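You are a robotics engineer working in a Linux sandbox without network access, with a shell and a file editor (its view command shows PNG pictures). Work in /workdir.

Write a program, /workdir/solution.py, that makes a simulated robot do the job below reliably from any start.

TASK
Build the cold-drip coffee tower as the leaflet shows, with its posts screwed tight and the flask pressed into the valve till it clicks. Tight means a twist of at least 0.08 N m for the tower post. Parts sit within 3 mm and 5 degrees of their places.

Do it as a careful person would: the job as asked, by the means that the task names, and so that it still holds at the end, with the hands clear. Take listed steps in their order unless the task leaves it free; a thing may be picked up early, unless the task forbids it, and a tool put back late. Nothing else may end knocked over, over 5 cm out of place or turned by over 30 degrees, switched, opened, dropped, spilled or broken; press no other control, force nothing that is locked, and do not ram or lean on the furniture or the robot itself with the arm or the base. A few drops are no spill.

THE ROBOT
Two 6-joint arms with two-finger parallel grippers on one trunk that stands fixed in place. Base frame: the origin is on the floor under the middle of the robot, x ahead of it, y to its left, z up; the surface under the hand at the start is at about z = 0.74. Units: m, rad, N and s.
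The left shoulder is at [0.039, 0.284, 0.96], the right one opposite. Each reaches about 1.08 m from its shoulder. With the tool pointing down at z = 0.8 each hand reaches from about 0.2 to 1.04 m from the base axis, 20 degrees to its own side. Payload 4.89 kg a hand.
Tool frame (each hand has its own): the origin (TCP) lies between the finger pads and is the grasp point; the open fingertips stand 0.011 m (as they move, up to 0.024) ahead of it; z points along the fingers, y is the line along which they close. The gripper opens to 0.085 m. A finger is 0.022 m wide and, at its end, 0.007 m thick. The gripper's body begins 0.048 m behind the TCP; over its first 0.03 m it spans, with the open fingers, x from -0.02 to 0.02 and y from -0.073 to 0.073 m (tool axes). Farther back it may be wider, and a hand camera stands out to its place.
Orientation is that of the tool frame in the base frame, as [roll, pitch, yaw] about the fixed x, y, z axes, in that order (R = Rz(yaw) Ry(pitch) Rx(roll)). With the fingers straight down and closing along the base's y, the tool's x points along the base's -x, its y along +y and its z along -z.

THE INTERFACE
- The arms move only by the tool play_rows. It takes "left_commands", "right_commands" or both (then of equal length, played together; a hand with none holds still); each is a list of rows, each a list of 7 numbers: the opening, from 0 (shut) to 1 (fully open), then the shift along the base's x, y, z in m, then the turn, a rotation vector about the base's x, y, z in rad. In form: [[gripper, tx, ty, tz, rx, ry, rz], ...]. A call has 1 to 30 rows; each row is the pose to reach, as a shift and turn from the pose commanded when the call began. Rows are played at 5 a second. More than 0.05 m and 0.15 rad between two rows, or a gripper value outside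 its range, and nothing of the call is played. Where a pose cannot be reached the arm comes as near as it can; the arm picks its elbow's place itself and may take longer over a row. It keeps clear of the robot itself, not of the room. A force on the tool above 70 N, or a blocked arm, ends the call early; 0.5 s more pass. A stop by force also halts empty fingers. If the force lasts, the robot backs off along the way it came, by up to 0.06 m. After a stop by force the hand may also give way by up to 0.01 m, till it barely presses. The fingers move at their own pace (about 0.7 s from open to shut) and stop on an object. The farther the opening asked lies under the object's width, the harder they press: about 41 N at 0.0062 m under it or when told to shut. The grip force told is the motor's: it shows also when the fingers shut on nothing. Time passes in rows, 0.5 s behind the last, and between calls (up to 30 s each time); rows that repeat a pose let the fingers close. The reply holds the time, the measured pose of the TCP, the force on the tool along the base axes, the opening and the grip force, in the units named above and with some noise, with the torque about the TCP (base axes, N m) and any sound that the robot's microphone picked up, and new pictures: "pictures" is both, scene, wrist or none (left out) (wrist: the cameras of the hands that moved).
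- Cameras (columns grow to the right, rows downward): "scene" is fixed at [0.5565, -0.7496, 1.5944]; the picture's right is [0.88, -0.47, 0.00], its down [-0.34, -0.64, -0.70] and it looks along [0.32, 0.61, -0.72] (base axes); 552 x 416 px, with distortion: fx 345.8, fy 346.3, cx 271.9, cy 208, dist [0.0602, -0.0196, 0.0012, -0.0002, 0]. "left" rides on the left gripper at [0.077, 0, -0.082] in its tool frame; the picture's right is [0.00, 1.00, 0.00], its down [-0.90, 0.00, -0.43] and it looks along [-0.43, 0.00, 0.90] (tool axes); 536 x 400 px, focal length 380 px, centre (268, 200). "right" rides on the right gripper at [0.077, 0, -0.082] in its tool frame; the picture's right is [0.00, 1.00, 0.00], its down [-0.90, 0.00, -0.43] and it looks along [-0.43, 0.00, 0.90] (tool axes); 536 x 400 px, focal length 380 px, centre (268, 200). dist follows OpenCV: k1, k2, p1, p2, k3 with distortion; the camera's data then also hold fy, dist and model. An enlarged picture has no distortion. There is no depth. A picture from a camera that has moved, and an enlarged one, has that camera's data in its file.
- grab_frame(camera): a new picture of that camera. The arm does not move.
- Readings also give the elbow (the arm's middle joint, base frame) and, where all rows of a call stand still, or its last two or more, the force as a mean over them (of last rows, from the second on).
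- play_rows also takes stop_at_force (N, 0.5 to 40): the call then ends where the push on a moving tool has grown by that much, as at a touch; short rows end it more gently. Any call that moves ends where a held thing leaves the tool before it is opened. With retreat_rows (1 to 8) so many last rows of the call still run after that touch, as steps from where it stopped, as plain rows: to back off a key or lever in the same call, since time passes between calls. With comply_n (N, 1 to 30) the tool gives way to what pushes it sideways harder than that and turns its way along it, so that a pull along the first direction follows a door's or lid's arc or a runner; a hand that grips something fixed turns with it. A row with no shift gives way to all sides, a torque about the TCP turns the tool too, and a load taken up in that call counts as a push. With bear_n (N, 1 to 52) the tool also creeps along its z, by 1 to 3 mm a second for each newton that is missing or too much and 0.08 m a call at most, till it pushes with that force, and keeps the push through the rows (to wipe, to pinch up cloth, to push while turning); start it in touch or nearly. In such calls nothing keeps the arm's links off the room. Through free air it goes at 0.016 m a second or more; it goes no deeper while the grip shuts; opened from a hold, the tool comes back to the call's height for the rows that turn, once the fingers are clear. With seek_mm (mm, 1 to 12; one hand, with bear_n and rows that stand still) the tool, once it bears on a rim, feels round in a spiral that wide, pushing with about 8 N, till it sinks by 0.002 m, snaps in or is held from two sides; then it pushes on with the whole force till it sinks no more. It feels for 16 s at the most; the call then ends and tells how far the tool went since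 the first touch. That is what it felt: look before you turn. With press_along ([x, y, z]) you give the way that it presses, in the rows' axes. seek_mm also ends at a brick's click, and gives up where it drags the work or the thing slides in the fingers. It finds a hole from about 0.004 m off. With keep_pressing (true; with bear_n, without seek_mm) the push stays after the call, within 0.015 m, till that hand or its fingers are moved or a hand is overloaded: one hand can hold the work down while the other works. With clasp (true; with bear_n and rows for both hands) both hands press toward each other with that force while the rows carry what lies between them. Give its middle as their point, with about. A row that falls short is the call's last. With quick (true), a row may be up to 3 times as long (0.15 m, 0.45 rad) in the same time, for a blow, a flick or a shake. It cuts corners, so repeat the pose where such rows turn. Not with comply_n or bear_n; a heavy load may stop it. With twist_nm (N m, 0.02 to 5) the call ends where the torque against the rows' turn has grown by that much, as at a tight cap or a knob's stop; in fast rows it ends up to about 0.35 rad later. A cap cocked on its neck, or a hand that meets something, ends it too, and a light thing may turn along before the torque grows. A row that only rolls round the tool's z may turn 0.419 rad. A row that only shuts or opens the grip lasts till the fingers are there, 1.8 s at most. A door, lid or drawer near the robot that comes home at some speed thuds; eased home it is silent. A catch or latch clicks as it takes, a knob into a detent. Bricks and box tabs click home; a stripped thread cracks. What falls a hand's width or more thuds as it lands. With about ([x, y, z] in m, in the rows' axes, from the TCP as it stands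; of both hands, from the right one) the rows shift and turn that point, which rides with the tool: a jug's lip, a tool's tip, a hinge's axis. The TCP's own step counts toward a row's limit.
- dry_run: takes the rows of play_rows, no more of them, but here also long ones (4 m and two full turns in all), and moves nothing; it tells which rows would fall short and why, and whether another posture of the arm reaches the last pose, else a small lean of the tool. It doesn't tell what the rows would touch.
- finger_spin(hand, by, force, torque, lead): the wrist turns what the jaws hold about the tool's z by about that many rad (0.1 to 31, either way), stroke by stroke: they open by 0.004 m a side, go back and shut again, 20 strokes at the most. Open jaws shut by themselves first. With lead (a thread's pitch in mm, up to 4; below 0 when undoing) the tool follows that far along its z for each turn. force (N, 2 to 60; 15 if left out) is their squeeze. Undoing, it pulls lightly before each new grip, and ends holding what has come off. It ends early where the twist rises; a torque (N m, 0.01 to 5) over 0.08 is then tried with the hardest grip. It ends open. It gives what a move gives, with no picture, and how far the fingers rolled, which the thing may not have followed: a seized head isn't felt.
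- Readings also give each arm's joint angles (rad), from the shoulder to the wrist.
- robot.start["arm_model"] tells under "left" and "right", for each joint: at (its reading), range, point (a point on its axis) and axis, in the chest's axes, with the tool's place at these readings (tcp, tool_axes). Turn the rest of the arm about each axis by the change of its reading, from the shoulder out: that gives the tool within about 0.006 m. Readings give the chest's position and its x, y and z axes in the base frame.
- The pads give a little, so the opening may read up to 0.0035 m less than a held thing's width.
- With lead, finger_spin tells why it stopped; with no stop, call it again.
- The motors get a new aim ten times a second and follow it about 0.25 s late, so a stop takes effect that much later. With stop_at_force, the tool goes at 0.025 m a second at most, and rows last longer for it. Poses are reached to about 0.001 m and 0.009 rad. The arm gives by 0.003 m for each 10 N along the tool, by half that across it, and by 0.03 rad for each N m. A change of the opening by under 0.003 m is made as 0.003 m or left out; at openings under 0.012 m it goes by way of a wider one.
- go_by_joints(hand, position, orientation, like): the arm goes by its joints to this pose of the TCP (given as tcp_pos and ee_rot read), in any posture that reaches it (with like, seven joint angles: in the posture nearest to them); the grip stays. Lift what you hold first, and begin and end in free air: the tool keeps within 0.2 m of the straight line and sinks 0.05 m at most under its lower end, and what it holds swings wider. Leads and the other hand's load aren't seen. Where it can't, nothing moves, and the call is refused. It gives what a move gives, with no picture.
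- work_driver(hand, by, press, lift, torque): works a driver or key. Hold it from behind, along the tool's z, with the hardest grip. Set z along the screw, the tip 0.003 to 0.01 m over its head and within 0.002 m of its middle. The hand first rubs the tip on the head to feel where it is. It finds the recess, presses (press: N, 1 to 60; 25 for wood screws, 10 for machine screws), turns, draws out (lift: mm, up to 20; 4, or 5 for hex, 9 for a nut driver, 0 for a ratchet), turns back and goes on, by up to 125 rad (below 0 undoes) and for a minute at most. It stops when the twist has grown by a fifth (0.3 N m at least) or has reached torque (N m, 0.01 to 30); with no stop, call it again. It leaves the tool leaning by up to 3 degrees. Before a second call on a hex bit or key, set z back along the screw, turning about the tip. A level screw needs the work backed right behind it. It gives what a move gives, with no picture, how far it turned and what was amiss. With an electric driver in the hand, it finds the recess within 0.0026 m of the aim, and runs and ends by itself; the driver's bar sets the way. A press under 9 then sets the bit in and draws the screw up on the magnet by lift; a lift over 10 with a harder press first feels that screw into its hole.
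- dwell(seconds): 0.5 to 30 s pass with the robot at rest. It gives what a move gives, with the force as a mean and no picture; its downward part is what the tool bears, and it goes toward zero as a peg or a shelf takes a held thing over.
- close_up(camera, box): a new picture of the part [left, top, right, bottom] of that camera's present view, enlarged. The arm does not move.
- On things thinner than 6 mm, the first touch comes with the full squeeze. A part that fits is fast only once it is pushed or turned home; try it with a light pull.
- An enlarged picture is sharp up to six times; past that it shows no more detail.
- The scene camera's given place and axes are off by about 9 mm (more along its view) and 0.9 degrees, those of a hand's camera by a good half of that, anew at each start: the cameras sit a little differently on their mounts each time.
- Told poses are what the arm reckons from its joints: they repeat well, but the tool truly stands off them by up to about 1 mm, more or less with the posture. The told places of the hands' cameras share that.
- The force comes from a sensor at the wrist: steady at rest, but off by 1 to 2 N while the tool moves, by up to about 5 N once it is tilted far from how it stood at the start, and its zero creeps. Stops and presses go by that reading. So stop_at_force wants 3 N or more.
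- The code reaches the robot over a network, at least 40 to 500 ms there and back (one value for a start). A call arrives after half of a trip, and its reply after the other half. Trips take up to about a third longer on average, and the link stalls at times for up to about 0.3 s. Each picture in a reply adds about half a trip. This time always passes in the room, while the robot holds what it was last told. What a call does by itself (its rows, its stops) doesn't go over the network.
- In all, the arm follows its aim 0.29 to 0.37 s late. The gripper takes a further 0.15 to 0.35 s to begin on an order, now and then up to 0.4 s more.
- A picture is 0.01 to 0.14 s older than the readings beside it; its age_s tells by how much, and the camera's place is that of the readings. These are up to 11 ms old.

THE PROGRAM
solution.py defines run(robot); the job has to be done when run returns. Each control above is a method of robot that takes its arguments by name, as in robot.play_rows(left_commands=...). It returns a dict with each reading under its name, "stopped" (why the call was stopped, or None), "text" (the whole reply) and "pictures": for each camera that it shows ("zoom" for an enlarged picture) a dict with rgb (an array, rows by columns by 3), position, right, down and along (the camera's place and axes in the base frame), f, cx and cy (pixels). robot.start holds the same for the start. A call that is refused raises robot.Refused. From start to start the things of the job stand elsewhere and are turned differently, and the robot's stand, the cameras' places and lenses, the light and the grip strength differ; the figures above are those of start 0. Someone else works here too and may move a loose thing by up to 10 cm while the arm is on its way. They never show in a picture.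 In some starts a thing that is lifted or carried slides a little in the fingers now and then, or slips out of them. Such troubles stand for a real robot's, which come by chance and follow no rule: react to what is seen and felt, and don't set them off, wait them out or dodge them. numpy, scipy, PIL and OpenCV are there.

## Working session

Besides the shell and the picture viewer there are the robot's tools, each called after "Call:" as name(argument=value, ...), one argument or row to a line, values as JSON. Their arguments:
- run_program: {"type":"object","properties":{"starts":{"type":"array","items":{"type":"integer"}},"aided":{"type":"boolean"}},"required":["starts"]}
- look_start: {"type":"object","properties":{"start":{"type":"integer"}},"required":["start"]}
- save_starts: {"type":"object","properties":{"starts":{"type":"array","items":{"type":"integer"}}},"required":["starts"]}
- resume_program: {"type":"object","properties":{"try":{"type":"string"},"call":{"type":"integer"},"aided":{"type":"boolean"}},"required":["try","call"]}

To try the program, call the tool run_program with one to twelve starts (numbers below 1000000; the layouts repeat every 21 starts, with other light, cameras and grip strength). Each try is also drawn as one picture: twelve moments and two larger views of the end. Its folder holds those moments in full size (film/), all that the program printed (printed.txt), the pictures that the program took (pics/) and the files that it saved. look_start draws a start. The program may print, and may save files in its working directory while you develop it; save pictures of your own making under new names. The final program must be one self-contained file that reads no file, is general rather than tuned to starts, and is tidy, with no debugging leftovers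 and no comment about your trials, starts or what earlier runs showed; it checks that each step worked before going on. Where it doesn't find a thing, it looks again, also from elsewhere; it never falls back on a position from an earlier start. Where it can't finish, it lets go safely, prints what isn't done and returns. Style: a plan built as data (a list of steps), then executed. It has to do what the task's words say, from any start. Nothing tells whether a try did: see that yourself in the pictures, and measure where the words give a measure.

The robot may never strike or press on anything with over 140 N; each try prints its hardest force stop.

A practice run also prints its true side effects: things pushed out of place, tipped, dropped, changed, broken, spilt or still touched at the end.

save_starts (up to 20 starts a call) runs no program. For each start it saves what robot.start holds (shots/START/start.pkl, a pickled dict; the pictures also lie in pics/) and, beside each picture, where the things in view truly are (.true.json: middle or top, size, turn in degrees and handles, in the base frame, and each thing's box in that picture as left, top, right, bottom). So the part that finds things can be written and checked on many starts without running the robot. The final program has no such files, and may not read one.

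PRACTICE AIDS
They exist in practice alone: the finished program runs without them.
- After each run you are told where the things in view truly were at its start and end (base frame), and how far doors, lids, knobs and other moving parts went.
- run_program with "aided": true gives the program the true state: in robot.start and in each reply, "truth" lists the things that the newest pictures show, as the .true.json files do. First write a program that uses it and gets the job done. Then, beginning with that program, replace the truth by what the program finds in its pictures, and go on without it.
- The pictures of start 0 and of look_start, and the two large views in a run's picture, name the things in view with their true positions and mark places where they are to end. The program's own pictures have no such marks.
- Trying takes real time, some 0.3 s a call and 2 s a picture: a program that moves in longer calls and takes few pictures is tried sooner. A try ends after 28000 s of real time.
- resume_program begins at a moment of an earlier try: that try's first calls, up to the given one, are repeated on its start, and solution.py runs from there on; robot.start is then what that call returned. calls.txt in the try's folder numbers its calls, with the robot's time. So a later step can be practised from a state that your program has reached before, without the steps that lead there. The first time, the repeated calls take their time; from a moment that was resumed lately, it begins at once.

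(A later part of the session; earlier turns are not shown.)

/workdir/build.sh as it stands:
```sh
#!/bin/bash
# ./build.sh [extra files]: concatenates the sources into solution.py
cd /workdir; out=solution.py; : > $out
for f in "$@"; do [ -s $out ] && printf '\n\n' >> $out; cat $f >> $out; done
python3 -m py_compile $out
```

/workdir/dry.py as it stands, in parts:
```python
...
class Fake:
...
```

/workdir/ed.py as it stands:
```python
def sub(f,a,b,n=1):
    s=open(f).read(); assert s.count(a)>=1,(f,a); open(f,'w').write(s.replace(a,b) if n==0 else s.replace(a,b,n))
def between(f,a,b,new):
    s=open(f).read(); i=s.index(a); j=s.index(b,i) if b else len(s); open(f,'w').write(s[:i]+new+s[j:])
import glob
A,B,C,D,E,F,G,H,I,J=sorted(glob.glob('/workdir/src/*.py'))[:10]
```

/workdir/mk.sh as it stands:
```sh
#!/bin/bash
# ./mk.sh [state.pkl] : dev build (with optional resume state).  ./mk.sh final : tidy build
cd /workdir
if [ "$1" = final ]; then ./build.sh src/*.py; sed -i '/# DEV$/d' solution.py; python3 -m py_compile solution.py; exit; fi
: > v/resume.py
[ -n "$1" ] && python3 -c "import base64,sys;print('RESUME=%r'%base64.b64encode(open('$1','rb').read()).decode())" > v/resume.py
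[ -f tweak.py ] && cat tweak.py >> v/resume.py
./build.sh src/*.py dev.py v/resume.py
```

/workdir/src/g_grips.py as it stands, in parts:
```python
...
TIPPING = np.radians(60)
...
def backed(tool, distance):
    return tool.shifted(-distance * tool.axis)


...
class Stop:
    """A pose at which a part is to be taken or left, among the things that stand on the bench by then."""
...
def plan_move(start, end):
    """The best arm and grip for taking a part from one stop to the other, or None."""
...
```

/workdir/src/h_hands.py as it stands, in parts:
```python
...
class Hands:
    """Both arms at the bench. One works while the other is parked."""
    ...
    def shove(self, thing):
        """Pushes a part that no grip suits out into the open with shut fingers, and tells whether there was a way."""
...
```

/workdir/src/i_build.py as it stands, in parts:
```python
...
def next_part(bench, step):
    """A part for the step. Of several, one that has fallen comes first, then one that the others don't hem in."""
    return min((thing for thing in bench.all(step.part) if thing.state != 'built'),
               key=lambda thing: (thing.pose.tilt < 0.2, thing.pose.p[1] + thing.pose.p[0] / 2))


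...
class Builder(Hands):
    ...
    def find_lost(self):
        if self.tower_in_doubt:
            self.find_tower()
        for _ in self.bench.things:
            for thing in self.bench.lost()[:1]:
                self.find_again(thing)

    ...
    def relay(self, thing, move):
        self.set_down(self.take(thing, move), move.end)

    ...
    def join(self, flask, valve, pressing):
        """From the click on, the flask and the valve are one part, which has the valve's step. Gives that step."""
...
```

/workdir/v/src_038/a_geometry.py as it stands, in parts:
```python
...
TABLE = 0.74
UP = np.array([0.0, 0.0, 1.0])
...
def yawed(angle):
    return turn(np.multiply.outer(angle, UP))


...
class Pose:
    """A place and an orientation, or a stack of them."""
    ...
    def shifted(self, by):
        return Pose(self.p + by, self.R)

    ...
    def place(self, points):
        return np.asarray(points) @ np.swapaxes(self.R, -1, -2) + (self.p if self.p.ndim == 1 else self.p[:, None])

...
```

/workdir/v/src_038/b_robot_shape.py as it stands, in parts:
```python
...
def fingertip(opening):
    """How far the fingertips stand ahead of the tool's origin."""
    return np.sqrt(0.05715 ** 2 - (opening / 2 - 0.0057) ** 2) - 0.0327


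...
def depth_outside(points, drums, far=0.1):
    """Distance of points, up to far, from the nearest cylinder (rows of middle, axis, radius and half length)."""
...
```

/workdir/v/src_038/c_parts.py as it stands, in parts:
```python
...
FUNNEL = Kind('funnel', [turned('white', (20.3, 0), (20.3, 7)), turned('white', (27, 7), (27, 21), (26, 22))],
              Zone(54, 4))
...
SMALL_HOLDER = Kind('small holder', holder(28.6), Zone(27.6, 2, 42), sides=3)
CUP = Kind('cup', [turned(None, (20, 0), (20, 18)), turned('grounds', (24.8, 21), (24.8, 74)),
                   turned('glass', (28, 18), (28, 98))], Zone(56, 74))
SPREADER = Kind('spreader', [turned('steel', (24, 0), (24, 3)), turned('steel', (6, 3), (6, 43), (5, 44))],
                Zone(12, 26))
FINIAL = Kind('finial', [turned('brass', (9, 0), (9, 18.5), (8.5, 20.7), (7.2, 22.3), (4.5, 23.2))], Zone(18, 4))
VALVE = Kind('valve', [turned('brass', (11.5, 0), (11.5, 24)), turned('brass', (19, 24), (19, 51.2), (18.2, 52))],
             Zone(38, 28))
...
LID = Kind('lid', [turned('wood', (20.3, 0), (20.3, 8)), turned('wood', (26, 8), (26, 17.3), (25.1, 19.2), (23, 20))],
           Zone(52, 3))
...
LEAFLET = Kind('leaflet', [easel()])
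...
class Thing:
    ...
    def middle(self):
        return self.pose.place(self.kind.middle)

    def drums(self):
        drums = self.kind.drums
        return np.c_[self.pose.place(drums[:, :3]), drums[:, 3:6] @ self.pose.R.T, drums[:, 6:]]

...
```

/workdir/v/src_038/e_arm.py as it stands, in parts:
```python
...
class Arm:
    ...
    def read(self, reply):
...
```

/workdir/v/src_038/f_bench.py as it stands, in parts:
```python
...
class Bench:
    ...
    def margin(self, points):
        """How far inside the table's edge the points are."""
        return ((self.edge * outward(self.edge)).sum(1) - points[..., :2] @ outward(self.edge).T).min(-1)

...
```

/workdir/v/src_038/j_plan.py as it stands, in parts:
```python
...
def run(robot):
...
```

```bash
cd /workdir; cat dry.py lib.py; sed -n 1382p solution.py
```

```text
"""Offline walk through the whole plan with a kinematic stand-in for the robot and blank pictures."""
exec(open('plan_test.py').read().split('def desc')[0])
import os,traceback
class Fake:
    class Refused(Exception): pass
    def __init__(s,start):
        s.pose={k:Pose(np.array(start[k+'_tcp_pos']),Rotation.from_euler('xyz',start[k+'_ee_rot']).as_matrix()) for k in SIDES}; s.w={k:.085 for k in SIDES}; s.t=0; s.start=s.reply(); s.least=1
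    def reply(s,**more):
        r=dict(stopped=None,text='',time_s=s.t,pictures={k:dict(rgb=np.full((400,536,3),130,np.uint8),f=380,cx=268,cy=200) for k in SIDES})
        for k in SIDES: r.update({k+'_tcp_pos':s.pose[k].p,k+'_ee_rot':Rotation.from_matrix(s.pose[k].R).as_euler('xyz'),k+'_ft_force':np.zeros(3),k+'_ft_torque':np.zeros(3),k+'_gripper_width':s.w[k]})
        r.update(more); return r
    def play_rows(s,**k):
        side='left' if 'left_commands' in k else 'right'; rows=np.array(k[side+'_commands']); assert 1<=len(rows)<=30
        P=Pose(s.pose[side].p+rows[:,1:4],turn(rows[:,4:])@s.pose[side].R); allp=np.vstack([s.pose[side].p,P.p]); allR=np.concatenate([s.pose[side].R[None],P.R])
        assert norm(np.diff(allp,axis=0),axis=1).max()<0.05 and norm(turn_of(allR[1:]@np.swapaxes(allR[:-1],1,2)),axis=1).max()<0.15
        s.least=min(s.least,joint_slack(posture(side,P)[0]).min())
        s.pose[side]=P[-1]; o=rows[-1,0]*.085; s.t+=len(rows)*.2+1
        if abs(o-s.o.get(side,-1))>1e-9: s.w[side]=o+SQUEEZE if s.closing else o
        s.o[side]=o; return s.reply(heard='click')
    o={}; closing=False
    def finger_spin(s,**k): return s.reply(stopped='torque asked',**{'fingers rolled':18.4})
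Body.merit=property(lambda s:0.8); Body.found=property(lambda s:True); View.lacks=lambda s,t:False
def fit(bodies,*a,**k): bodies[0].marks=50; return bodies[0]
def show(*a): pass
def remember(a): pass
def trace(*a): pass
def note(*a): pass
def checkpoint(*a): pass
Bench.search=lambda s,t,v:True
so=Arm.set_opening
def set_opening(a,o): R.closing=sys._getframe(1).f_code.co_name=='take' and o<a.opening; so(a,o); R.closing=False
Arm.set_opening=set_opening
fe=Arm.feel
def feel(a,goal,force=5,stride=.005): fe(a,goal.shifted(UP*{.002:.008,.0015:.008}.get(stride,0)),force,stride); return stride in(.002,.0015)
Arm.feel=feel
class Imprint:
    agreement=1; is_lost=False
    def __init__(s,*a): pass
    def follow(s,v): return Pose(np.zeros(3))
def lower(s,arm,place,slack): arm.shift(arm.holding_at(place)); return True
Builder.press=lambda s,a:None
Builder.lower=lower; Builder.gauge=lambda *a:None
tk=Hands.take
def take(s,t,m): OUT.append('%s %s%d%s'%(t.kind.name[:3],m.side[0],np.degrees(np.arccos(-m.grip.tool.R[2,2])).round(),'u' if m.grip.tool.R[2,0]<=0 else 'o')); return tk(s,t,m)
Hands.take=take
def survey(s,step):
    for arm in s.arms.values(): arm.shift(Pose(np.r_[arm.pose.p[:2],max(SAFE_HEIGHT,arm.pose.p[2])],arm.pose.R),0.04); arm.table_tint=np.zeros(2)
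    s.bench=bench_of(S)
    for t in s.bench.things:
        if t.kind is FLASK: t.pose=t.settled(stances(FLASK))[0]
    s.park(*s.arms.values())
PLAN[0].action=survey
def restore(b): pass
for S in map(int,sys.argv[1:]):
    R=Fake(pickle.load(open('shots/%d/start.pkl'%S,'rb'))); R.o={}; OUT=[]; t0=time.process_time(); print('==',S,flush=True)
    try: run(R)
    except Exception: traceback.print_exc()
    print('  ',', '.join(OUT),'| sim %.0f cpu %.0f slack %.2f'%(R.t,time.process_time()-t0,R.least),flush=True)
import glob
for f in sorted(glob.glob('/workdir/src/*.py')): exec(compile(open(f).read(),f,'exec'))
exec(open('/workdir/dev.py').read())
np.set_printoptions(suppress=True,linewidth=160,precision=3)
import json,os
def pic_view(f,arms,width=0.085):
    j=json.load(open(f[:-4]+'.json')); side=f[:-4].split('_')[-1]; a=arms[side]
    cam=Pose(np.array(j['position']),Rotation.from_matrix(np.array([j['right'],j['down'],j['along']]).T).as_matrix())
    a.pose=cam@CAMERA.inverse(); a.width=width; j['rgb']=cv2.imread(f)[...,::-1].copy()
    v=View(a,j); v.raw=j['rgb']; v.name=f.split('/')[-1][:-4]; return v
def pic_files(d): return [f for f in sorted(glob.glob(d+'/pics/*.png')) if not f.split('/')[-1].startswith('000')]
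        tools, stroke = backed(Pose(behind * [1, 1, 0] + np.outer(heights, UP), turns), fingertip(0)), shift + 0.01 * way
```

```bash
cd /workdir; export OMP_NUM_THREADS=1
python3 - <<'E'
exec(open('ed.py').read())
sub(G,"""        tools, stroke = backed(Pose(behind * [1, 1, 0] + np.outer(heights, UP), turns), fingertip(0)), shift + 0.01 * way
""","""        tools = backed(Pose(behind * [1, 1, 0] + np.outer(heights, UP), turns), fingertip(0))
        stroke = shift + 0.01 * way
""")
E
cat > tweak.py <<'E'
_fetch = Builder.fetch
def lay_near_fixed(self, thing):
    fallen = [s for s in thing.kind.stances if 0.3 < s.tilt < 2.4]
    if not fallen: return
    fixed = np.vstack([x.drums() for x in self.bench.things if x.state == 'fixed' and x.kind is not LEAFLET])
    rng, start, tried = np.random.default_rng(1), Stop(self.bench, thing, thing.pose, True), 0
    for _ in range(30000):
        st = fallen[rng.integers(len(fallen))]; c = np.array([*rng.uniform([0.55, -0.6], [1.0, 0.6]), 0])
        pose = Pose(c, yawed(rng.uniform(0, 6.28))) @ st.shifted(-st.place(thing.kind.middle) * [1, 1, 0])
        P = pose.place(thing.kind.skin)
        if depth_outside(P, fixed).min() > 0.02 + tried * 0.002 or depth_outside(P, self.bench.drums(thing)).min() < 0.008 or self.bench.margin(P).min() < 0.06: continue
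        tried += 1
        move = plan_move(start, Stop(self.bench, thing, pose, False))
        if move and move.cost < 8:
            say('TWEAK lay', thing.kind.name, pose.p, np.degrees(pose.tilt), 'tried', tried)
            self.relay(thing, move); thing.state = 'lost'
            return
        if tried > 25: return
def fetch(self, step):
    if 'todo' not in STATE:
        h = int(round(abs(STATE['first']) * 1e4))
        STATE['todo'] = {[VALVE, SPREADER, FINIAL][h % 3]: True, [FUNNEL, LID, CUP, SMALL_HOLDER, FINIAL, VALVE, SPREADER][h % 7]: False}
        STATE['todo'][[VALVE, SPREADER, FINIAL][h % 3]] = True
        say('TWEAK', [(k.name, v) for k, v in STATE['todo'].items()])
    if step.part in STATE['todo']:
        lay = STATE['todo'].pop(step.part)
        self.find_lost()
        thing = next_part(self.bench, step)
        if lay:
            lay_near_fixed(self, thing)
            self.find_lost()
        say('TWEAK shove', thing.kind.name, thing.middle, np.degrees(thing.pose.tilt), self.shove(thing), thing.middle)
    return _fetch(self, step)
Builder.fetch = fetch
_restore = restore
def restore(b):
    _restore(b)
    STATE['first'] = float(sum(a.pose.p.sum() for a in b.arms.values()))
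E
cat > v/drytw.py <<'E'
import sys
args=sys.argv[1:]; sys.argv=sys.argv[:1]
exec(open('dry.py').read().split('for S in map')[0])
exec(open('tweak.py').read())
def quick_find(s,t):
    if t.pose.tilt>0.01 and abs(t.pose.tilt-TIPPING)<0.05: t.pose=Pose(np.r_[t.middle[:2],TABLE])
    t.state='loose'; s.just_found.add(t)
Hands.find_again=quick_find
def say(*a):
    if a[0] in ('shove','TROUBLE') or str(a[0]).startswith('TWEAK'): print(*a,flush=True)
for S in map(int,args):
    STATE.pop('todo',None)
    R=Fake(pickle.load(open('shots/%d/start.pkl'%S,'rb'))); R.o={}; OUT=[]; t0=time.process_time(); print('==',S,flush=True)
    try: run(R)
    except Exception: traceback.print_exc()
    print('  ',', '.join(OUT),'| sim %.0f cpu %.0f slack %.2f'%(R.t,time.process_time()-t0,R.least),flush=True)
E
time timeout 500 python3 v/drytw.py 1001 1002 1004
```

```text
== 1001
TWEAK [('finial', True), ('small holder', False)]
shove small holder left [-25.     43.301   0.   ] tilt 11.459155902616423
TWEAK shove small holder [0.699 0.451 0.747] 0.0 True [0.674 0.495 0.747]
TWEAK lay finial [0.797 0.226 0.749] 90.00000250447816 tried 8
shove finial left [-69.282  40.      0.   ] tilt 11.459155902616423
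TWEAK shove finial [0.802 0.215 0.749] 90.00000250447816 True [0.733 0.255 0.749]
   car l0u, fun r0u, fin l0u, pos l12o, pos l12o, pos l12o, car l0u, fun r0u, lar l25u, cup r0u, spr r12o, sma l0u, fin l55o, fin l55o, fin r12o, fin l12o, val r0u, fla r25o, lid r25o | sim 910 cpu 76 slack 0.08
== 1002
TWEAK [('valve', True), ('cup', False)]
shove cup right [25.    43.301  0.   ] tilt 34.3774677078494
TWEAK shove cup [ 0.624 -0.486  0.789] 1.2074182697257333e-06 True [ 0.649 -0.443  0.789]
TWEAK lay valve [ 0.787 -0.325  0.759] 90.00000250447816 tried 2
shove valve right [-40.     69.282   0.   ] tilt 34.3774677078494
TWEAK shove valve [ 0.77  -0.345  0.759] 90.00000250447816 True [ 0.73  -0.275  0.759]
   car r12o, pos l25o, pos l25o, pos l12o, car r0u, fun r0u, lar l25u, cup r0u, spr r35o, sma l0u, fin r0u, fin r12o, fin l0u, val r45o, val r45o, fla r25o, lid r12o | sim 818 cpu 51 slack 0.13
== 1004
TWEAK [('finial', True), ('lid', False)]
TWEAK lay finial [ 0.754 -0.25   0.749] 90.00000250447816 tried 6
shove finial right [-40.     69.282   0.   ] tilt 22.918311805232925
TWEAK shove finial [ 0.764 -0.244  0.749] 90.00000250447816 True [ 0.724 -0.175  0.749]
shove lid left [-95.263  55.      0.   ] tilt 34.3774677078494
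TWEAK shove lid [0.951 0.041 0.75 ] 0.0 True [0.856 0.096 0.75 ]
   pos l12o, pos l12o, pos l0u, car r0u, fun l0u, lar l25u, cup r0u, spr r0u, sma l0u, fin r65o, fin r65u, fin l12o, fin l12o, val r12o, fla r25o, lid l12o | sim 765 cpu 50 slack 0.07
real	3m1.403s
user	2m55.670s
sys	0m1.672s
```

```bash
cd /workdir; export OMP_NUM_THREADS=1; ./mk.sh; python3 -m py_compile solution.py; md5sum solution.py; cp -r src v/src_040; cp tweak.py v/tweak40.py
```

```text
08a5e866c1ad395cbcce84b5108bdec7  solution.py
```

Call:
run_program(
  starts=[93,100,101,102,103,104,107,109,111,112,113,116],
  aided=true,
)

```text
start 93: the program ran to its end; ended at 1677 s after 484 calls; force stops 0; side effects: none; picture: runs/040_start93/film.png
truly, at the start (base frame, m): weighted tower base middle [0.761, 0.124, 0.752], turned -86.0 degrees; brass finial middle [0.611, 0.003, 0.751], turned 36.0 degrees; brass finial middle [0.926, 0.1, 0.751], turned -169.0 degrees; brass finial middle [0.605, -0.29, 0.751], turned -53.0 degrees; large cup holder middle [0.771, 0.345, 0.747], turned 11.0 degrees; small cup holder middle [0.697, 0.553, 0.747], turned 39.0 degrees; glass carafe middle [0.708, -0.384, 0.79], turned 153.0 degrees; china funnel middle [0.634, -0.075, 0.751], turned -44.0 degrees; grounds cup middle [0.645, -0.207, 0.789], turned -16.0 degrees; drip spreader middle [0.925, -0.191, 0.762], turned -89.0 degrees; drip valve middle [0.831, -0.314, 0.766], turned -16.0 degrees; flask lid middle [0.734, -0.052, 0.75], turned -178.0 degrees; tower post middle [0.917, 0.456, 0.894], turned -80.0 degrees; tower post middle [0.926, 0.402, 0.894], turned -80.0 degrees; tower post middle [0.936, 0.348, 0.894], turned -80.0 degrees; water flask middle [0.891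, 0.014, 0.781], turned 117.0 degrees
truly, at the end (base frame, m): weighted tower base middle [0.663, 0.078, 0.752], turned -91.0 degrees; brass finial middle [0.625, 0.014, 1.053], turned 35.0 degrees; brass finial middle [0.737, 0.077, 1.053], turned -172.0 degrees; brass finial middle [0.627, 0.143, 1.053], turned -27.0 degrees; large cup holder middle [0.654, 0.095, 0.899], turned 29.0 degrees; small cup holder middle [0.654, 0.095, 1.034], turned 29.0 degrees; glass carafe middle [0.663, 0.078, 0.808], turned -169.0 degrees; china funnel middle [0.663, 0.078, 0.861], turned -34.0 degrees; grounds cup middle [0.664, 0.078, 0.937], turned 3.0 degrees; drip spreader middle [0.664, 0.078, 0.983], turned -77.0 degrees; drip valve middle [0.663, 0.078, 1.043], turned 11.0 degrees; flask lid middle [0.663, 0.079, 1.176], turned -174.0 degrees; tower post middle [0.737, 0.077, 0.905], turned -105.0 degrees; tower post middle [0.625, 0.014, 0.905], turned -106.0 degrees; tower post middle [0.627, 0.143, 0.905], turned -91.0 degrees; water flask middle [0.663, 0.078, 1.112], turned 136.0 degrees
put the carafe in the recess: the fingers did not close on the carafe
slide the large holder down the posts: the large holder slipped out of the fingers

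start 100: the program ran to its end; ended at 1454 s after 489 calls; force stops 0; side effects: none; picture: runs/040_start100/film.png
truly, at the start (base frame, m): weighted tower base middle [0.812, -0.026, 0.752], turned 86.0 degrees; brass finial middle [0.993, -0.355, 0.751], turned -95.0 degrees; brass finial middle [0.953, -0.093, 0.751], turned -136.0 degrees; brass finial middle [0.657, -0.107, 0.751], turned 146.0 degrees; large cup holder middle [0.703, 0.189, 0.747], turned 88.0 degrees; small cup holder middle [0.763, 0.419, 0.747], turned 78.0 degrees; glass carafe middle [0.787, -0.195, 0.79], turned 95.0 degrees; china funnel middle [0.681, -0.328, 0.751], turned 95.0 degrees; grounds cup middle [0.669, -0.412, 0.789], turned 110.0 degrees; drip spreader middle [0.65, 0.062, 0.762], turned 76.0 degrees; drip valve middle [0.877, -0.207, 0.766], turned 33.0 degrees; flask lid middle [0.738, -0.547, 0.75], turned 116.0 degrees; tower post middle [0.911, 0.294, 0.894], turned -65.0 degrees; tower post middle [0.934, 0.244, 0.894], turned -65.0 degrees; tower post middle [0.957, 0.194, 0.894], turned -65.0 degrees; water flask middle [0.891, -0.488, 0.781], turned -171.0 degrees
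truly, at the end (base frame, m): weighted tower base middle [0.711, -0.024, 0.752], turned 86.0 degrees; brass finial middle [0.752, 0.037, 1.053], turned -69.0 degrees; brass finial middle [0.637, -0.019, 1.053], turned -126.0 degrees; brass finial middle [0.743, -0.091, 1.053], turned 46.0 degrees; large cup holder middle [0.692, -0.023, 0.899], turned 86.0 degrees; small cup holder middle [0.692, -0.023, 1.034], turned 86.0 degrees; glass carafe middle [0.71, -0.023, 0.808], turned 108.0 degrees; china funnel middle [0.71, -0.023, 0.861], turned 120.0 degrees; grounds cup middle [0.711, -0.025, 0.937], turned 143.0 degrees; drip spreader middle [0.711, -0.024, 0.983], turned 76.0 degrees; drip valve middle [0.71, -0.024, 1.043], turned 48.0 degrees; flask lid middle [0.711, -0.024, 1.176], turned 158.0 degrees; tower post middle [0.637, -0.019, 0.905], turned -89.0 degrees; tower post middle [0.752, 0.037, 0.905], turned -80.0 degrees; tower post middle [0.743, -0.091, 0.905], turned -84.0 degrees; water flask middle [0.71, -0.024, 1.112], turned -163.0 degrees

start 101: the program ran to its end; ended at 1352 s after 462 calls; force stops 0; side effects: none; picture: runs/040_start101/film.png
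truly, at the start (base frame, m): weighted tower base middle [0.751, 0.098, 0.752], turned -86.0 degrees; brass finial middle [0.945, 0.151, 0.751], turned 29.0 degrees; brass finial middle [0.882, 0.092, 0.751], turned 3.0 degrees; brass finial middle [0.835, -0.232, 0.751], turned 87.0 degrees; large cup holder middle [0.69, 0.357, 0.747], turned -85.0 degrees; small cup holder middle [0.789, 0.6, 0.747], turned -110.0 degrees; glass carafe middle [0.706, -0.171, 0.79], turned 143.0 degrees; china funnel middle [0.591, 0.164, 0.751], turned 155.0 degrees; grounds cup middle [0.611, -0.3, 0.789], turned 176.0 degrees; drip spreader middle [0.847, -0.081, 0.762], turned -83.0 degrees; drip valve middle [0.903, -0.237, 0.766], turned -68.0 degrees; flask lid middle [0.951, 0.041, 0.75], turned -173.0 degrees; tower post middle [0.845, 0.394, 0.894], turned -71.0 degrees; tower post middle [0.863, 0.342, 0.894], turned -71.0 degrees; tower post middle [0.88, 0.29, 0.894], turned -71.0 degrees; water flask middle [0.718, -0.299, 0.808], turned -65.0 degrees
truly, at the end (base frame, m): weighted tower base middle [0.676, 0.035, 0.752], turned -88.0 degrees; brass finial middle [0.642, -0.03, 1.053], turned -38.0 degrees; brass finial middle [0.637, 0.098, 1.053], turned -3.0 degrees; brass finial middle [0.75, 0.038, 1.053], turned -5.0 degrees; large cup holder middle [0.695, 0.036, 0.899], turned -88.0 degrees; small cup holder middle [0.668, 0.019, 1.034], turned 152.0 degrees; glass carafe middle [0.677, 0.035, 0.808], turned 159.0 degrees; china funnel middle [0.677, 0.035, 0.861], turned 149.0 degrees; grounds cup middle [0.677, 0.035, 0.937], turned -153.0 degrees; drip spreader middle [0.676, 0.035, 0.983], turned -71.0 degrees; drip valve middle [0.676, 0.035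, 1.043], turned -45.0 degrees; flask lid middle [0.677, 0.035, 1.176], turned 170.0 degrees; tower post middle [0.642, -0.03, 0.905], turned -99.0 degrees; tower post middle [0.637, 0.098, 0.905], turned -92.0 degrees; tower post middle [0.75, 0.038, 0.905], turned -83.0 degrees; water flask middle [0.676, 0.036, 1.112], turned -39.0 degrees

start 102: the program ran to its end; ended at 1539 s after 447 calls; force stops 0; side effects: none; picture: runs/040_start102/film.png
truly, at the start (base frame, m): weighted tower base middle [0.723, -0.006, 0.752], turned -180.0 degrees; brass finial middle [0.588, -0.287, 0.751], turned 163.0 degrees; brass finial middle [0.868, -0.242, 0.751], turned -115.0 degrees; brass finial middle [0.925, -0.166, 0.751], turned 174.0 degrees; large cup holder middle [0.773, 0.234, 0.747], turned -122.0 degrees; small cup holder middle [0.725, 0.457, 0.747], turned 101.0 degrees; glass carafe middle [0.651, -0.2, 0.79], turned 17.0 degrees; china funnel middle [0.741, -0.303, 0.751], turned -125.0 degrees; grounds cup middle [0.581, -0.438, 0.789], turned 91.0 degrees; drip spreader middle [0.771, -0.152, 0.762], turned -118.0 degrees; drip valve middle [0.913, -0.117, 0.766], turned -96.0 degrees; flask lid middle [0.899, -0.389, 0.75], turned -62.0 degrees; tower post middle [0.95, 0.33, 0.894], turned -83.0 degrees; tower post middle [0.957, 0.275, 0.894], turned -83.0 degrees; tower post middle [0.964, 0.221, 0.894], turned -83.0 degrees; water flask middle [0.67, -0.404, 0.808], turned -90.0 degrees
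truly, at the end (base frame, m): weighted tower base middle [0.706, -0.008, 0.752], turned -179.0 degrees; brass finial middle [0.707, -0.082, 1.053], turned -164.0 degrees; brass finial middle [0.77, 0.03, 1.053], turned -95.0 degrees; brass finial middle [0.641, 0.028, 1.053], turned -162.0 degrees; large cup holder middle [0.707, -0.027, 0.899], turned -179.0 degrees; small cup holder middle [0.69, 0.001, 1.034], turned 61.0 degrees; glass carafe middle [0.706, -0.008, 0.808], turned 32.0 degrees; china funnel middle [0.706, -0.009, 0.861], turned -101.0 degrees; grounds cup middle [0.707, -0.008, 0.937], turned 130.0 degrees; drip spreader middle [0.706, -0.008, 0.983], turned -107.0 degrees; drip valve middle [0.706, -0.008, 1.043], turned -86.0 degrees; flask lid middle [0.706, -0.008, 1.176], turned -35.0 degrees; tower post middle [0.641, 0.028, 0.905], turned -113.0 degrees; tower post middle [0.77, 0.03, 0.905], turned -90.0 degrees; tower post middle [0.707, -0.082, 0.905], turned -109.0 degrees; water flask middle [0.706, -0.008, 1.112], turned -59.0 degrees
put the carafe in the recess: the fingers did not close on the carafe

start 103: the program ran to its end; ended at 1337 s after 452 calls; force stops 0; side effects: none; picture: runs/040_start103/film.png
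truly, at the start (base frame, m): weighted tower base middle [0.782, 0.026, 0.752], turned -90.0 degrees; brass finial middle [0.807, -0.37, 0.751], turned -48.0 degrees; brass finial middle [0.696, -0.235, 0.751], turned -42.0 degrees; brass finial middle [0.697, -0.28, 0.751], turned -169.0 degrees; large cup holder middle [0.773, 0.233, 0.747], turned -95.0 degrees; small cup holder middle [0.685, 0.472, 0.747], turned 26.0 degrees; glass carafe middle [0.572, -0.124, 0.79], turned 24.0 degrees; china funnel middle [0.611, -0.314, 0.751], turned -46.0 degrees; grounds cup middle [0.653, -0.418, 0.789], turned -107.0 degrees; drip spreader middle [0.944, 0.011, 0.762], turned 104.0 degrees; drip valve middle [0.63, -0.031, 0.766], turned 37.0 degrees; flask lid middle [0.688, -0.126, 0.75], turned 172.0 degrees; tower post middle [0.907, 0.342, 0.894], turned -73.0 degrees; tower post middle [0.923, 0.29, 0.894], turned -73.0 degrees; tower post middle [0.94, 0.237, 0.894], turned -73.0 degrees; water flask middle [0.793, -0.183, 0.781], turned -169.0 degrees
truly, at the end (base frame, m): weighted tower base middle [0.685, 0.023, 0.752], turned -94.0 degrees; brass finial middle [0.759, 0.017, 1.053], turned -109.0 degrees; brass finial middle [0.643, -0.039, 1.053], turned -23.0 degrees; brass finial middle [0.653, 0.09, 1.053], turned -135.0 degrees; large cup holder middle [0.704, 0.021, 0.899], turned -94.0 degrees; small cup holder middle [0.677, 0.04, 1.034], turned 25.0 degrees; glass carafe middle [0.686, 0.022, 0.808], turned 40.0 degrees; china funnel middle [0.685, 0.022, 0.861], turned -17.0 degrees; grounds cup middle [0.685, 0.023, 0.937], turned -69.0 degrees; drip spreader middle [0.685, 0.022, 0.983], turned 103.0 degrees; drip valve middle [0.685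, 0.023, 1.043], turned 41.0 degrees; flask lid middle [0.686, 0.023, 1.176], turned -176.0 degrees; tower post middle [0.643, -0.038, 0.905], turned -126.0 degrees; tower post middle [0.653, 0.09, 0.905], turned -83.0 degrees; tower post middle [0.759, 0.017, 0.905], turned -90.0 degrees; water flask middle [0.685, 0.023, 1.112], turned -173.0 degrees

start 104: the program ran to its end; ended at 1467 s after 499 calls; force stops 0; side effects: none; picture: runs/040_start104/film.png
truly, at the start (base frame, m): weighted tower base middle [0.888, 0.178, 0.752], turned -76.0 degrees; brass finial middle [0.791, -0.018, 0.751], turned 34.0 degrees; brass finial middle [0.743, -0.108, 0.751], turned -119.0 degrees; brass finial middle [0.742, 0.06, 0.751], turned -100.0 degrees; large cup holder middle [0.649, 0.296, 0.747], turned 112.0 degrees; small cup holder middle [0.658, 0.572, 0.747], turned -121.0 degrees; glass carafe middle [0.659, -0.097, 0.79], turned 132.0 degrees; china funnel middle [0.87, -0.02, 0.751], turned -72.0 degrees; grounds cup middle [0.826, -0.277, 0.789], turned 100.0 degrees; drip spreader middle [0.748, -0.382, 0.762], turned -124.0 degrees; drip valve middle [0.601, -0.406, 0.766], turned 156.0 degrees; flask lid middle [0.843, -0.128, 0.75], turned 81.0 degrees; tower post middle [0.84, 0.487, 0.894], turned -70.0 degrees; tower post middle [0.859, 0.435, 0.894], turned -70.0 degrees; tower post middle [0.878, 0.383, 0.894], turned -70.0 degrees; water flask middle [0.64, -0.246, 0.781], turned -82.0 degrees
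truly, at the end (base frame, m): weighted tower base middle [0.664, 0.064, 0.752], turned -80.0 degrees; brass finial middle [0.617, 0.121, 1.053], turned 51.0 degrees; brass finial middle [0.737, 0.077, 1.053], turned -108.0 degrees; brass finial middle [0.638, -0.005, 1.053], turned -106.0 degrees; large cup holder middle [0.652, 0.078, 0.899], turned 40.0 degrees; small cup holder middle [0.658, 0.047, 1.034], turned 160.0 degrees; glass carafe middle [0.663, 0.065, 0.808], turned 142.0 degrees; china funnel middle [0.664, 0.064, 0.861], turned -60.0 degrees; grounds cup middle [0.665, 0.065, 0.937], turned 129.0 degrees; drip spreader middle [0.664, 0.065, 0.983], turned -86.0 degrees; drip valve middle [0.663, 0.064, 1.043], turned -123.0 degrees; flask lid middle [0.664, 0.064, 1.176], turned 94.0 degrees; tower post middle [0.638, -0.006, 0.905], turned -111.0 degrees; tower post middle [0.617, 0.121, 0.905], turned -96.0 degrees; tower post middle [0.737, 0.076, 0.905], turned -92.0 degrees; water flask middle [0.663, 0.064, 1.112], turned -96.0 degrees

start 107: the program ran to its end; ended at 1530 s after 496 calls; force stops 0; side effects: none; picture: runs/040_start107/film.png
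truly, at the start (base frame, m): weighted tower base middle [0.786, -0.04, 0.752], turned 176.0 degrees; brass finial middle [0.916, 0.072, 0.751], turned -172.0 degrees; brass finial middle [0.63, -0.06, 0.751], turned 66.0 degrees; brass finial middle [0.741, -0.499, 0.751], turned -53.0 degrees; large cup holder middle [0.658, 0.165, 0.747], turned -97.0 degrees; small cup holder middle [0.661, 0.373, 0.747], turned 112.0 degrees; glass carafe middle [0.63, -0.229, 0.79], turned -68.0 degrees; china funnel middle [0.737, -0.236, 0.751], turned 117.0 degrees; grounds cup middle [0.624, -0.422, 0.789], turned 159.0 degrees; drip spreader middle [0.839, -0.41, 0.762], turned 155.0 degrees; drip valve middle [0.747, -0.336, 0.766], turned 42.0 degrees; flask lid middle [0.93, -0.466, 0.75], turned 85.0 degrees; tower post middle [0.941, 0.256, 0.894], turned -124.0 degrees; tower post middle [0.911, 0.21, 0.894], turned -124.0 degrees; tower post middle [0.88, 0.164, 0.894], turned -124.0 degrees; water flask middle [0.943, -0.271, 0.781], turned -44.0 degrees
truly, at the end (base frame, m): weighted tower base middle [0.705, -0.019, 0.752], turned 177.0 degrees; brass finial middle [0.771, 0.015, 1.053], turned -175.0 degrees; brass finial middle [0.702, -0.093, 1.053], turned 64.0 degrees; brass finial middle [0.643, 0.022, 1.053], turned -176.0 degrees; large cup holder middle [0.722, -0.01, 0.899], turned -63.0 degrees; small cup holder middle [0.69, -0.009, 1.034], turned 57.0 degrees; glass carafe middle [0.706, -0.019, 0.808], turned -51.0 degrees; china funnel middle [0.706, -0.019, 0.861], turned 134.0 degrees; grounds cup middle [0.705, -0.019, 0.937], turned -163.0 degrees; drip spreader middle [0.705, -0.02, 0.983], turned -171.0 degrees; drip valve middle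 [0.705, -0.019, 1.043], turned 68.0 degrees; flask lid middle [0.705, -0.019, 1.176], turned 115.0 degrees; tower post middle [0.771, 0.015, 0.905], turned -149.0 degrees; tower post middle [0.701, -0.093, 0.905], turned -144.0 degrees; tower post middle [0.643, 0.021, 0.905], turned -133.0 degrees; water flask middle [0.705, -0.019, 1.112], turned -46.0 degrees
set the base in its place: the spreader is not where it was

start 109: the program ran to its end; ended at 1458 s after 493 calls; force stops 0; side effects: none; picture: runs/040_start109/film.png
truly, at the start (base frame, m): weighted tower base middle [0.795, 0.005, 0.752], turned -100.0 degrees; brass finial middle [0.951, -0.258, 0.751], turned 46.0 degrees; brass finial middle [0.844, -0.4, 0.751], turned 136.0 degrees; brass finial middle [0.88, -0.326, 0.751], turned 89.0 degrees; large cup holder middle [0.661, 0.255, 0.747], turned -90.0 degrees; small cup holder middle [0.675, 0.452, 0.747], turned 156.0 degrees; glass carafe middle [0.609, -0.141, 0.79], turned 164.0 degrees; china funnel middle [0.614, 0.087, 0.751], turned 37.0 degrees; grounds cup middle [0.637, -0.451, 0.789], turned -177.0 degrees; drip spreader middle [0.767, -0.17, 0.762], turned -26.0 degrees; drip valve middle [0.848, -0.261, 0.766], turned -40.0 degrees; flask lid middle [0.957, -0.072, 0.75], turned 172.0 degrees; tower post middle [0.931, 0.336, 0.894], turned -122.0 degrees; tower post middle [0.902, 0.289, 0.894], turned -122.0 degrees; tower post middle [0.873, 0.242, 0.894], turned -122.0 degrees; water flask middle [0.632, -0.312, 0.781], turned 115.0 degrees
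truly, at the end (base frame, m): weighted tower base middle [0.714, -0.026, 0.752], turned -106.0 degrees; brass finial middle [0.785, -0.046, 1.053], turned 56.0 degrees; brass finial middle [0.696, 0.047, 1.053], turned 174.0 degrees; brass finial middle [0.66, -0.077, 1.053], turned 135.0 degrees; large cup holder middle [0.732, -0.031, 0.899], turned -106.0 degrees; small cup holder middle [0.701, -0.038, 1.034], turned 134.0 degrees; glass carafe middle [0.714, -0.026, 0.808], turned 169.0 degrees; china funnel middle [0.715, -0.026, 0.861], turned 19.0 degrees; grounds cup middle [0.714, -0.025, 0.937], turned -138.0 degrees; drip spreader middle [0.714, -0.025, 0.983], turned -15.0 degrees; drip valve middle [0.714, -0.026, 1.043], turned -22.0 degrees; flask lid middle [0.714, -0.025, 1.176], turned 179.0 degrees; tower post middle [0.785, -0.046, 0.905], turned -146.0 degrees; tower post middle [0.66, -0.077, 0.905], turned -144.0 degrees; tower post middle [0.696, 0.046, 0.905], turned -122.0 degrees; water flask middle [0.714, -0.026, 1.112], turned 171.0 degrees
slide the large holder down the posts: the large holder sat askew in the fingers

start 111: the program ran to its end; ended at 1505 s after 533 calls; force stops 0; side effects: none; picture: runs/040_start111/film.png
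truly, at the start (base frame, m): weighted tower base middle [0.76, 0.1, 0.752], turned -90.0 degrees; brass finial middle [0.931, 0.127, 0.751], turned -126.0 degrees; brass finial middle [0.84, 0.239, 0.751], turned 56.0 degrees; brass finial middle [0.62, 0.015, 0.751], turned -155.0 degrees; large cup holder middle [0.675, 0.318, 0.747], turned -22.0 degrees; small cup holder middle [0.648, 0.619, 0.747], turned 38.0 degrees; glass carafe middle [0.602, 0.135, 0.79], turned 78.0 degrees; china funnel middle [0.638, -0.24, 0.751], turned 7.0 degrees; grounds cup middle [0.622, -0.382, 0.789], turned 41.0 degrees; drip spreader middle [0.9, -0.118, 0.762], turned 68.0 degrees; drip valve middle [0.632, -0.137, 0.766], turned -7.0 degrees; flask lid middle [0.815, -0.118, 0.75], turned 69.0 degrees; tower post middle [0.891, 0.423, 0.894], turned -57.0 degrees; tower post middle [0.921, 0.377, 0.894], turned -57.0 degrees; tower post middle [0.95, 0.331, 0.894], turned -57.0 degrees; water flask middle [0.809, -0.38, 0.781], turned 102.0 degrees
truly, at the end (base frame, m): weighted tower base middle [0.691, 0.001, 0.752], turned -91.0 degrees; brass finial middle [0.656, 0.066, 1.053], turned -149.0 degrees; brass finial middle [0.653, -0.062, 1.053], turned 30.0 degrees; brass finial middle [0.765, -0.001, 1.053], turned -44.0 degrees; large cup holder middle [0.71, 0.001, 0.899], turned -91.0 degrees; small cup holder middle [0.682, 0.017, 1.034], turned 29.0 degrees; glass carafe middle [0.692, 0.001, 0.808], turned 71.0 degrees; china funnel middle [0.692, 0.0, 0.861], turned 25.0 degrees; grounds cup middle [0.691, 0.001, 0.937], turned 75.0 degrees; drip spreader middle [0.691, 0.002, 0.983], turned 87.0 degrees; drip valve middle [0.691, 0.002, 1.043],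 turned -6.0 degrees; flask lid middle [0.691, 0.002, 1.176], turned 78.0 degrees; tower post middle [0.653, -0.062, 0.905], turned -95.0 degrees; tower post middle [0.656, 0.066, 0.905], turned -80.0 degrees; tower post middle [0.765, 0.0, 0.905], turned -81.0 degrees; water flask middle [0.691, 0.002, 1.112], turned 176.0 degrees

start 112: the program ran to its end; ended at 1434 s after 448 calls; force stops 0; side effects: none; picture: runs/040_start112/film.png
truly, at the start (base frame, m): weighted tower base middle [0.847, 0.012, 0.752], turned 103.0 degrees; brass finial middle [0.875, -0.289, 0.751], turned -130.0 degrees; brass finial middle [0.879, -0.235, 0.751], turned 72.0 degrees; brass finial middle [0.912, -0.147, 0.751], turned -146.0 degrees; large cup holder middle [0.632, 0.117, 0.747], turned 87.0 degrees; small cup holder middle [0.696, 0.338, 0.747], turned 132.0 degrees; glass carafe middle [0.655, -0.131, 0.79], turned -143.0 degrees; china funnel middle [0.642, -0.253, 0.751], turned 56.0 degrees; grounds cup middle [0.638, -0.352, 0.789], turned 114.0 degrees; drip spreader middle [0.764, -0.163, 0.762], turned -145.0 degrees; drip valve middle [0.653, -0.473, 0.766], turned -140.0 degrees; flask lid middle [0.896, -0.427, 0.75], turned -30.0 degrees; tower post middle [0.864, 0.356, 0.894], turned -72.0 degrees; tower post middle [0.881, 0.304, 0.894], turned -72.0 degrees; tower post middle [0.897, 0.251, 0.894], turned -72.0 degrees; water flask middle [0.739, -0.379, 0.808], turned -88.0 degrees
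truly, at the end (base frame, m): weighted tower base middle [0.68, 0.028, 0.752], turned 103.0 degrees; brass finial middle [0.608, 0.011, 1.053], turned -94.0 degrees; brass finial middle [0.73, -0.026, 1.053], turned 92.0 degrees; brass finial middle [0.702, 0.099, 1.053], turned -126.0 degrees; large cup holder middle [0.663, 0.024, 0.899], turned 103.0 degrees; small cup holder middle [0.662, 0.023, 1.034], turned 103.0 degrees; glass carafe middle [0.681, 0.028, 0.808], turned -131.0 degrees; china funnel middle [0.68, 0.028, 0.861], turned 78.0 degrees; grounds cup middle [0.681, 0.028, 0.937], turned 147.0 degrees; drip spreader middle [0.681, 0.028, 0.983], turned -130.0 degrees; drip valve middle [0.68, 0.028, 1.043], turned -96.0 degrees; flask lid middle [0.68, 0.028, 1.176], turned 4.0 degrees; tower post middle [0.702, 0.098, 0.905], turned -93.0 degrees; tower post middle [0.731, -0.026, 0.905], turned -96.0 degrees; tower post middle [0.608, 0.011, 0.905], turned -94.0 degrees; water flask middle [0.68, 0.028, 1.112], turned -56.0 degrees

start 113: the program ran to its end; ended at 1509 s after 515 calls; force stops 0; side effects: none; picture: runs/040_start113/film.png
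truly, at the start (base frame, m): weighted tower base middle [0.9, 0.033, 0.752], turned -76.0 degrees; brass finial middle [0.703, -0.18, 0.751], turned 120.0 degrees; brass finial middle [0.632, 0.037, 0.751], turned -27.0 degrees; brass finial middle [0.904, -0.218, 0.751], turned -123.0 degrees; large cup holder middle [0.656, 0.241, 0.747], turned 20.0 degrees; small cup holder middle [0.692, 0.498, 0.747], turned 137.0 degrees; glass carafe middle [0.613, -0.112, 0.79], turned -43.0 degrees; china funnel middle [0.641, -0.39, 0.751], turned -90.0 degrees; grounds cup middle [0.781, -0.479, 0.789], turned -167.0 degrees; drip spreader middle [0.726, -0.015, 0.762], turned 141.0 degrees; drip valve middle [0.925, -0.125, 0.766], turned 109.0 degrees; flask lid middle [0.914, -0.289, 0.75], turned 41.0 degrees; tower post middle [0.885, 0.37, 0.894], turned -97.0 degrees; tower post middle [0.878, 0.315, 0.894], turned -97.0 degrees; tower post middle [0.872, 0.261, 0.894], turned -97.0 degrees; water flask middle [0.622, -0.314, 0.781], turned -51.0 degrees
truly, at the end (base frame, m): weighted tower base middle [0.671, 0.04, 0.752], turned -79.0 degrees; brass finial middle [0.622, 0.096, 1.053], turned -21.0 degrees; brass finial middle [0.744, 0.054, 1.053], turned -46.0 degrees; brass finial middle [0.647, -0.03, 1.053], turned -104.0 degrees; large cup holder middle [0.659, 0.054, 0.899], turned 41.0 degrees; small cup holder middle [0.659, 0.054, 1.034], turned 41.0 degrees; glass carafe middle [0.672, 0.04, 0.808], turned -32.0 degrees; china funnel middle [0.672, 0.04, 0.861], turned -51.0 degrees; grounds cup middle [0.671, 0.04, 0.937], turned -125.0 degrees; drip spreader middle [0.67, 0.04, 0.983], turned 144.0 degrees; drip valve middle [0.671,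 0.04, 1.043], turned 124.0 degrees; flask lid middle [0.671, 0.039, 1.176], turned 48.0 degrees; tower post middle [0.744, 0.054, 0.905], turned -121.0 degrees; tower post middle [0.647, -0.03, 0.905], turned -114.0 degrees; tower post middle [0.622, 0.096, 0.905], turned -102.0 degrees; water flask middle [0.671, 0.04, 1.112], turned 64.0 degrees
set the base in its place: the fingers did not close on the finial

start 116: the program ran to its end; ended at 2107 s after 709 calls; force stops 1, the hardest at 100 N; side effects: drip base on the floor; drip post1 on the floor; drip post3 on the floor; drip lower on the floor; drip upper on the floor; drip cup on the floor; picture: runs/040_start116/film.png
truly, at the start (base frame, m): weighted tower base middle [0.868, 0.01, 0.752], turned 87.0 degrees; brass finial middle [0.658, -0.468, 0.751], turned -73.0 degrees; brass finial middle [0.72, -0.113, 0.751], turned 134.0 degrees; brass finial middle [0.702, -0.056, 0.751], turned -78.0 degrees; large cup holder middle [0.662, 0.253, 0.747], turned -102.0 degrees; small cup holder middle [0.748, 0.487, 0.747], turned -4.0 degrees; glass carafe middle [0.61, -0.097, 0.79], turned 144.0 degrees; china funnel middle [0.63, -0.24, 0.751], turned 109.0 degrees; grounds cup middle [0.911, -0.379, 0.789], turned 134.0 degrees; drip spreader middle [0.726, -0.268, 0.762], turned 161.0 degrees; drip valve middle [0.87, -0.197, 0.766], turned 142.0 degrees; flask lid middle [0.889, -0.284, 0.75], turned -177.0 degrees; tower post middle [0.941, 0.319, 0.894], turned -117.0 degrees; tower post middle [0.916, 0.269, 0.894], turned -117.0 degrees; tower post middle [0.892, 0.22, 0.894], turned -117.0 degrees; water flask middle [0.726, -0.373, 0.808], turned -83.0 degrees
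truly, at the end (base frame, m): weighted tower base middle [0.363, 1.034, 0.097], turned -56.0 degrees; brass finial middle [0.835, 0.279, 0.751], turned 31.0 degrees; brass finial middle [0.759, -0.095, 0.751], turned 135.0 degrees; brass finial middle [0.799, 0.176, 0.751], turned -15.0 degrees; large cup holder middle [0.163, 0.917, 0.043], turned 146.0 degrees; small cup holder middle [0.757, 0.21, 0.007], turned -172.0 degrees; glass carafe middle [-7.127, -14.604, -60.042], turned 78.0 degrees; china funnel middle [0.793, 0.153, 0.761], turned 148.0 degrees; drip spreader middle [0.256, -0.003, 0.022], turned 98.0 degrees; drip valve middle [0.739, 0.33, 0.759], turned -57.0 degrees; flask lid middle [0.657, -0.162, 0.75], turned -170.0 degrees; tower post middle [0.209, 1.006, 0.032], turned 133.0 degrees; tower post middle [0.228, 0.941, 0.14], turned 130.0 degrees; tower post middle [0.281, 0.9, 0.032], turned 128.0 degrees; water flask middle [0.772, 0.387, 0.781], turned -48.0 degrees
check the funnel a last time: the funnel has left its place
put the funnel on the carafe: the small holder sat askew in the fingers
put the funnel on the carafe: the small holder is nowhere in view
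put the funnel on the carafe: the left arm was stopped: stopped in row 12 (left hand): the force on the tool passed its limit at 100 N (the readings are from after the stop); the commanded pose is now the measured one
put the funnel on the carafe: the fingers met something on their way to the spreader
put the funnel on the carafe: the fingers did not close on the cup
put the funnel on the carafe: the cup is nowhere in view
not done: put the funnel on the carafe; put the cup in the large holder; lay the spreader in the cup; put the small holder on the posts; cap the first post; cap the second post; cap the third post; put the valve in the small holder; put the lid on the flask; check the funnel a last time; move the hands clear
```

```bash
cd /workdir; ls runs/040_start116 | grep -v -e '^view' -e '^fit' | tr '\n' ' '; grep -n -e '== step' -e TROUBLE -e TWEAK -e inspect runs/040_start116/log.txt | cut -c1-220
```

```text
calls.txt film film.png log.txt pics printed.txt solution.py state00_0.pkl state01_47.pkl state02_74.pkl state03_96.pkl state04_103.pkl state05_125.pkl state06_132.pkl state07_158.pkl state08_164.pkl state09_186.pkl state09_483.pkl state09_579.pkl state09_608.pkl state09_618.pkl state09_625.pkl state09_681.pkl state10_207.pkl state11_231.pkl state12_249.pkl state13_266.pkl state14_270.pkl state15_292.pkl state16_332.pkl state17_349.pkl state18_369.pkl state19_434.pkl state20_438.pkl state21_460.pkl state22_477.pkl trace.txt 1:0/0 == step 0 find the parts t 0.00 cpu 1 MB 88
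3:47/20 == step 1 set the base in its place t 137.60 cpu 36 MB 276
16:74/27 == step 2 stand the first post in its hole t 253.10 cpu 69 MB 276
17:74/27 TWEAK [('valve', True), ('finial', False)]
30:96/32 == step 3 screw the first post tight t 306.00 cpu 71 MB 276
35:103/33 == step 4 stand the second post in its hole t 404.40 cpu 72 MB 276
48:125/38 == step 5 screw the second post tight t 449.00 cpu 76 MB 276
53:132/39 == step 6 stand the third post in its hole t 548.20 cpu 77 MB 276
67:158/44 == step 7 screw the third post tight t 601.90 cpu 79 MB 276
71:164/45 == step 8 put the carafe in the recess t 687.30 cpu 80 MB 276
88:186/51 == step 9 put the funnel on the carafe t 743.70 cpu 85 MB 276
107:207/57 == step 10 slide the large holder down the posts t 792.00 cpu 88 MB 276
123:231/62 == step 11 put the cup in the large holder t 852.40 cpu 90 MB 276
137:249/67 == step 12 lay the spreader in the cup t 899.20 cpu 94 MB 276
151:266/72 == step 13 check the funnel under the cup t 936.90 cpu 96 MB 276
152:270/74 inspect 0.63 37 0.66 33 moved 1.75
153:270/74 == step 14 put the small holder on the posts t 945.40 cpu 97 MB 276
170:292/80 == step 15 cap the first post t 994.60 cpu 101 MB 276
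174:302/82 TWEAK shove finial [0.658 -0.468 0.752] 0.00 True [0.658 -0.518 0.752]
191:332/92 == step 16 cap the second post t 1088.00 cpu 108 MB 276
205:349/97 == step 17 cap the third post t 1127.60 cpu 111 MB 276
220:369/102 == step 18 put the valve in the small holder t 1168.20 cpu 114 MB 276
221:369/102 TWEAK lay valve [0.734 -0.425 0.751] 72.65 tried 1
235:402/113 TWEAK shove valve [0.754 -0.438 0.759] 72.65 True [0.714 -0.508 0.759]
252:434/123 == step 19 check the funnel once more t 1326.10 cpu 131 MB 276
253:438/125 inspect 0.67 33 0.60 55 moved 6.40
254:438/125 == step 20 press the flask into the valve till it clicks t 1335.60 cpu 132 MB 276
273:460/131 == step 21 put the lid on the flask t 1387.20 cpu 136 MB 276
287:477/136 == step 22 check the funnel a last time t 1430.30 cpu 140 MB 276
288:483/138 inspect 0.28 39 0.48 45 moved 6.26
289:483/138 TROUBLE the funnel has left its place 
290:483/138 == step 9 put the funnel on the carafe t 1448.10 cpu 140 MB 276
334:579/161 TROUBLE the small holder sat askew in the fingers 
335:579/161 == step 9 put the funnel on the carafe t 1689.80 cpu 160 MB 276
346:608/174 TROUBLE the small holder is nowhere in view 
347:608/174 == step 9 put the funnel on the carafe t 1793.20 cpu 202 MB 276
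352:618/178 TROUBLE the left arm was stopped: stopped in row 12 (left hand): the force on the tool passed its limit at 100 N (the readings are from after the stop); the commanded pose is now the measured one 
353:618/178 == step 9 put the funnel on the carafe t 1827.30 cpu 209 MB 276
358:624/180 TROUBLE the fingers met something on their way to the spreader 
359:625/180 == step 9 put the funnel on the carafe t 1847.60 cpu 211 MB 276
392:680/202 TROUBLE the fingers did not close on the cup 
393:681/202 == step 9 put the funnel on the carafe t 2011.00 cpu 236 MB 276
404:708/212 TROUBLE the cup is nowhere in view 
```

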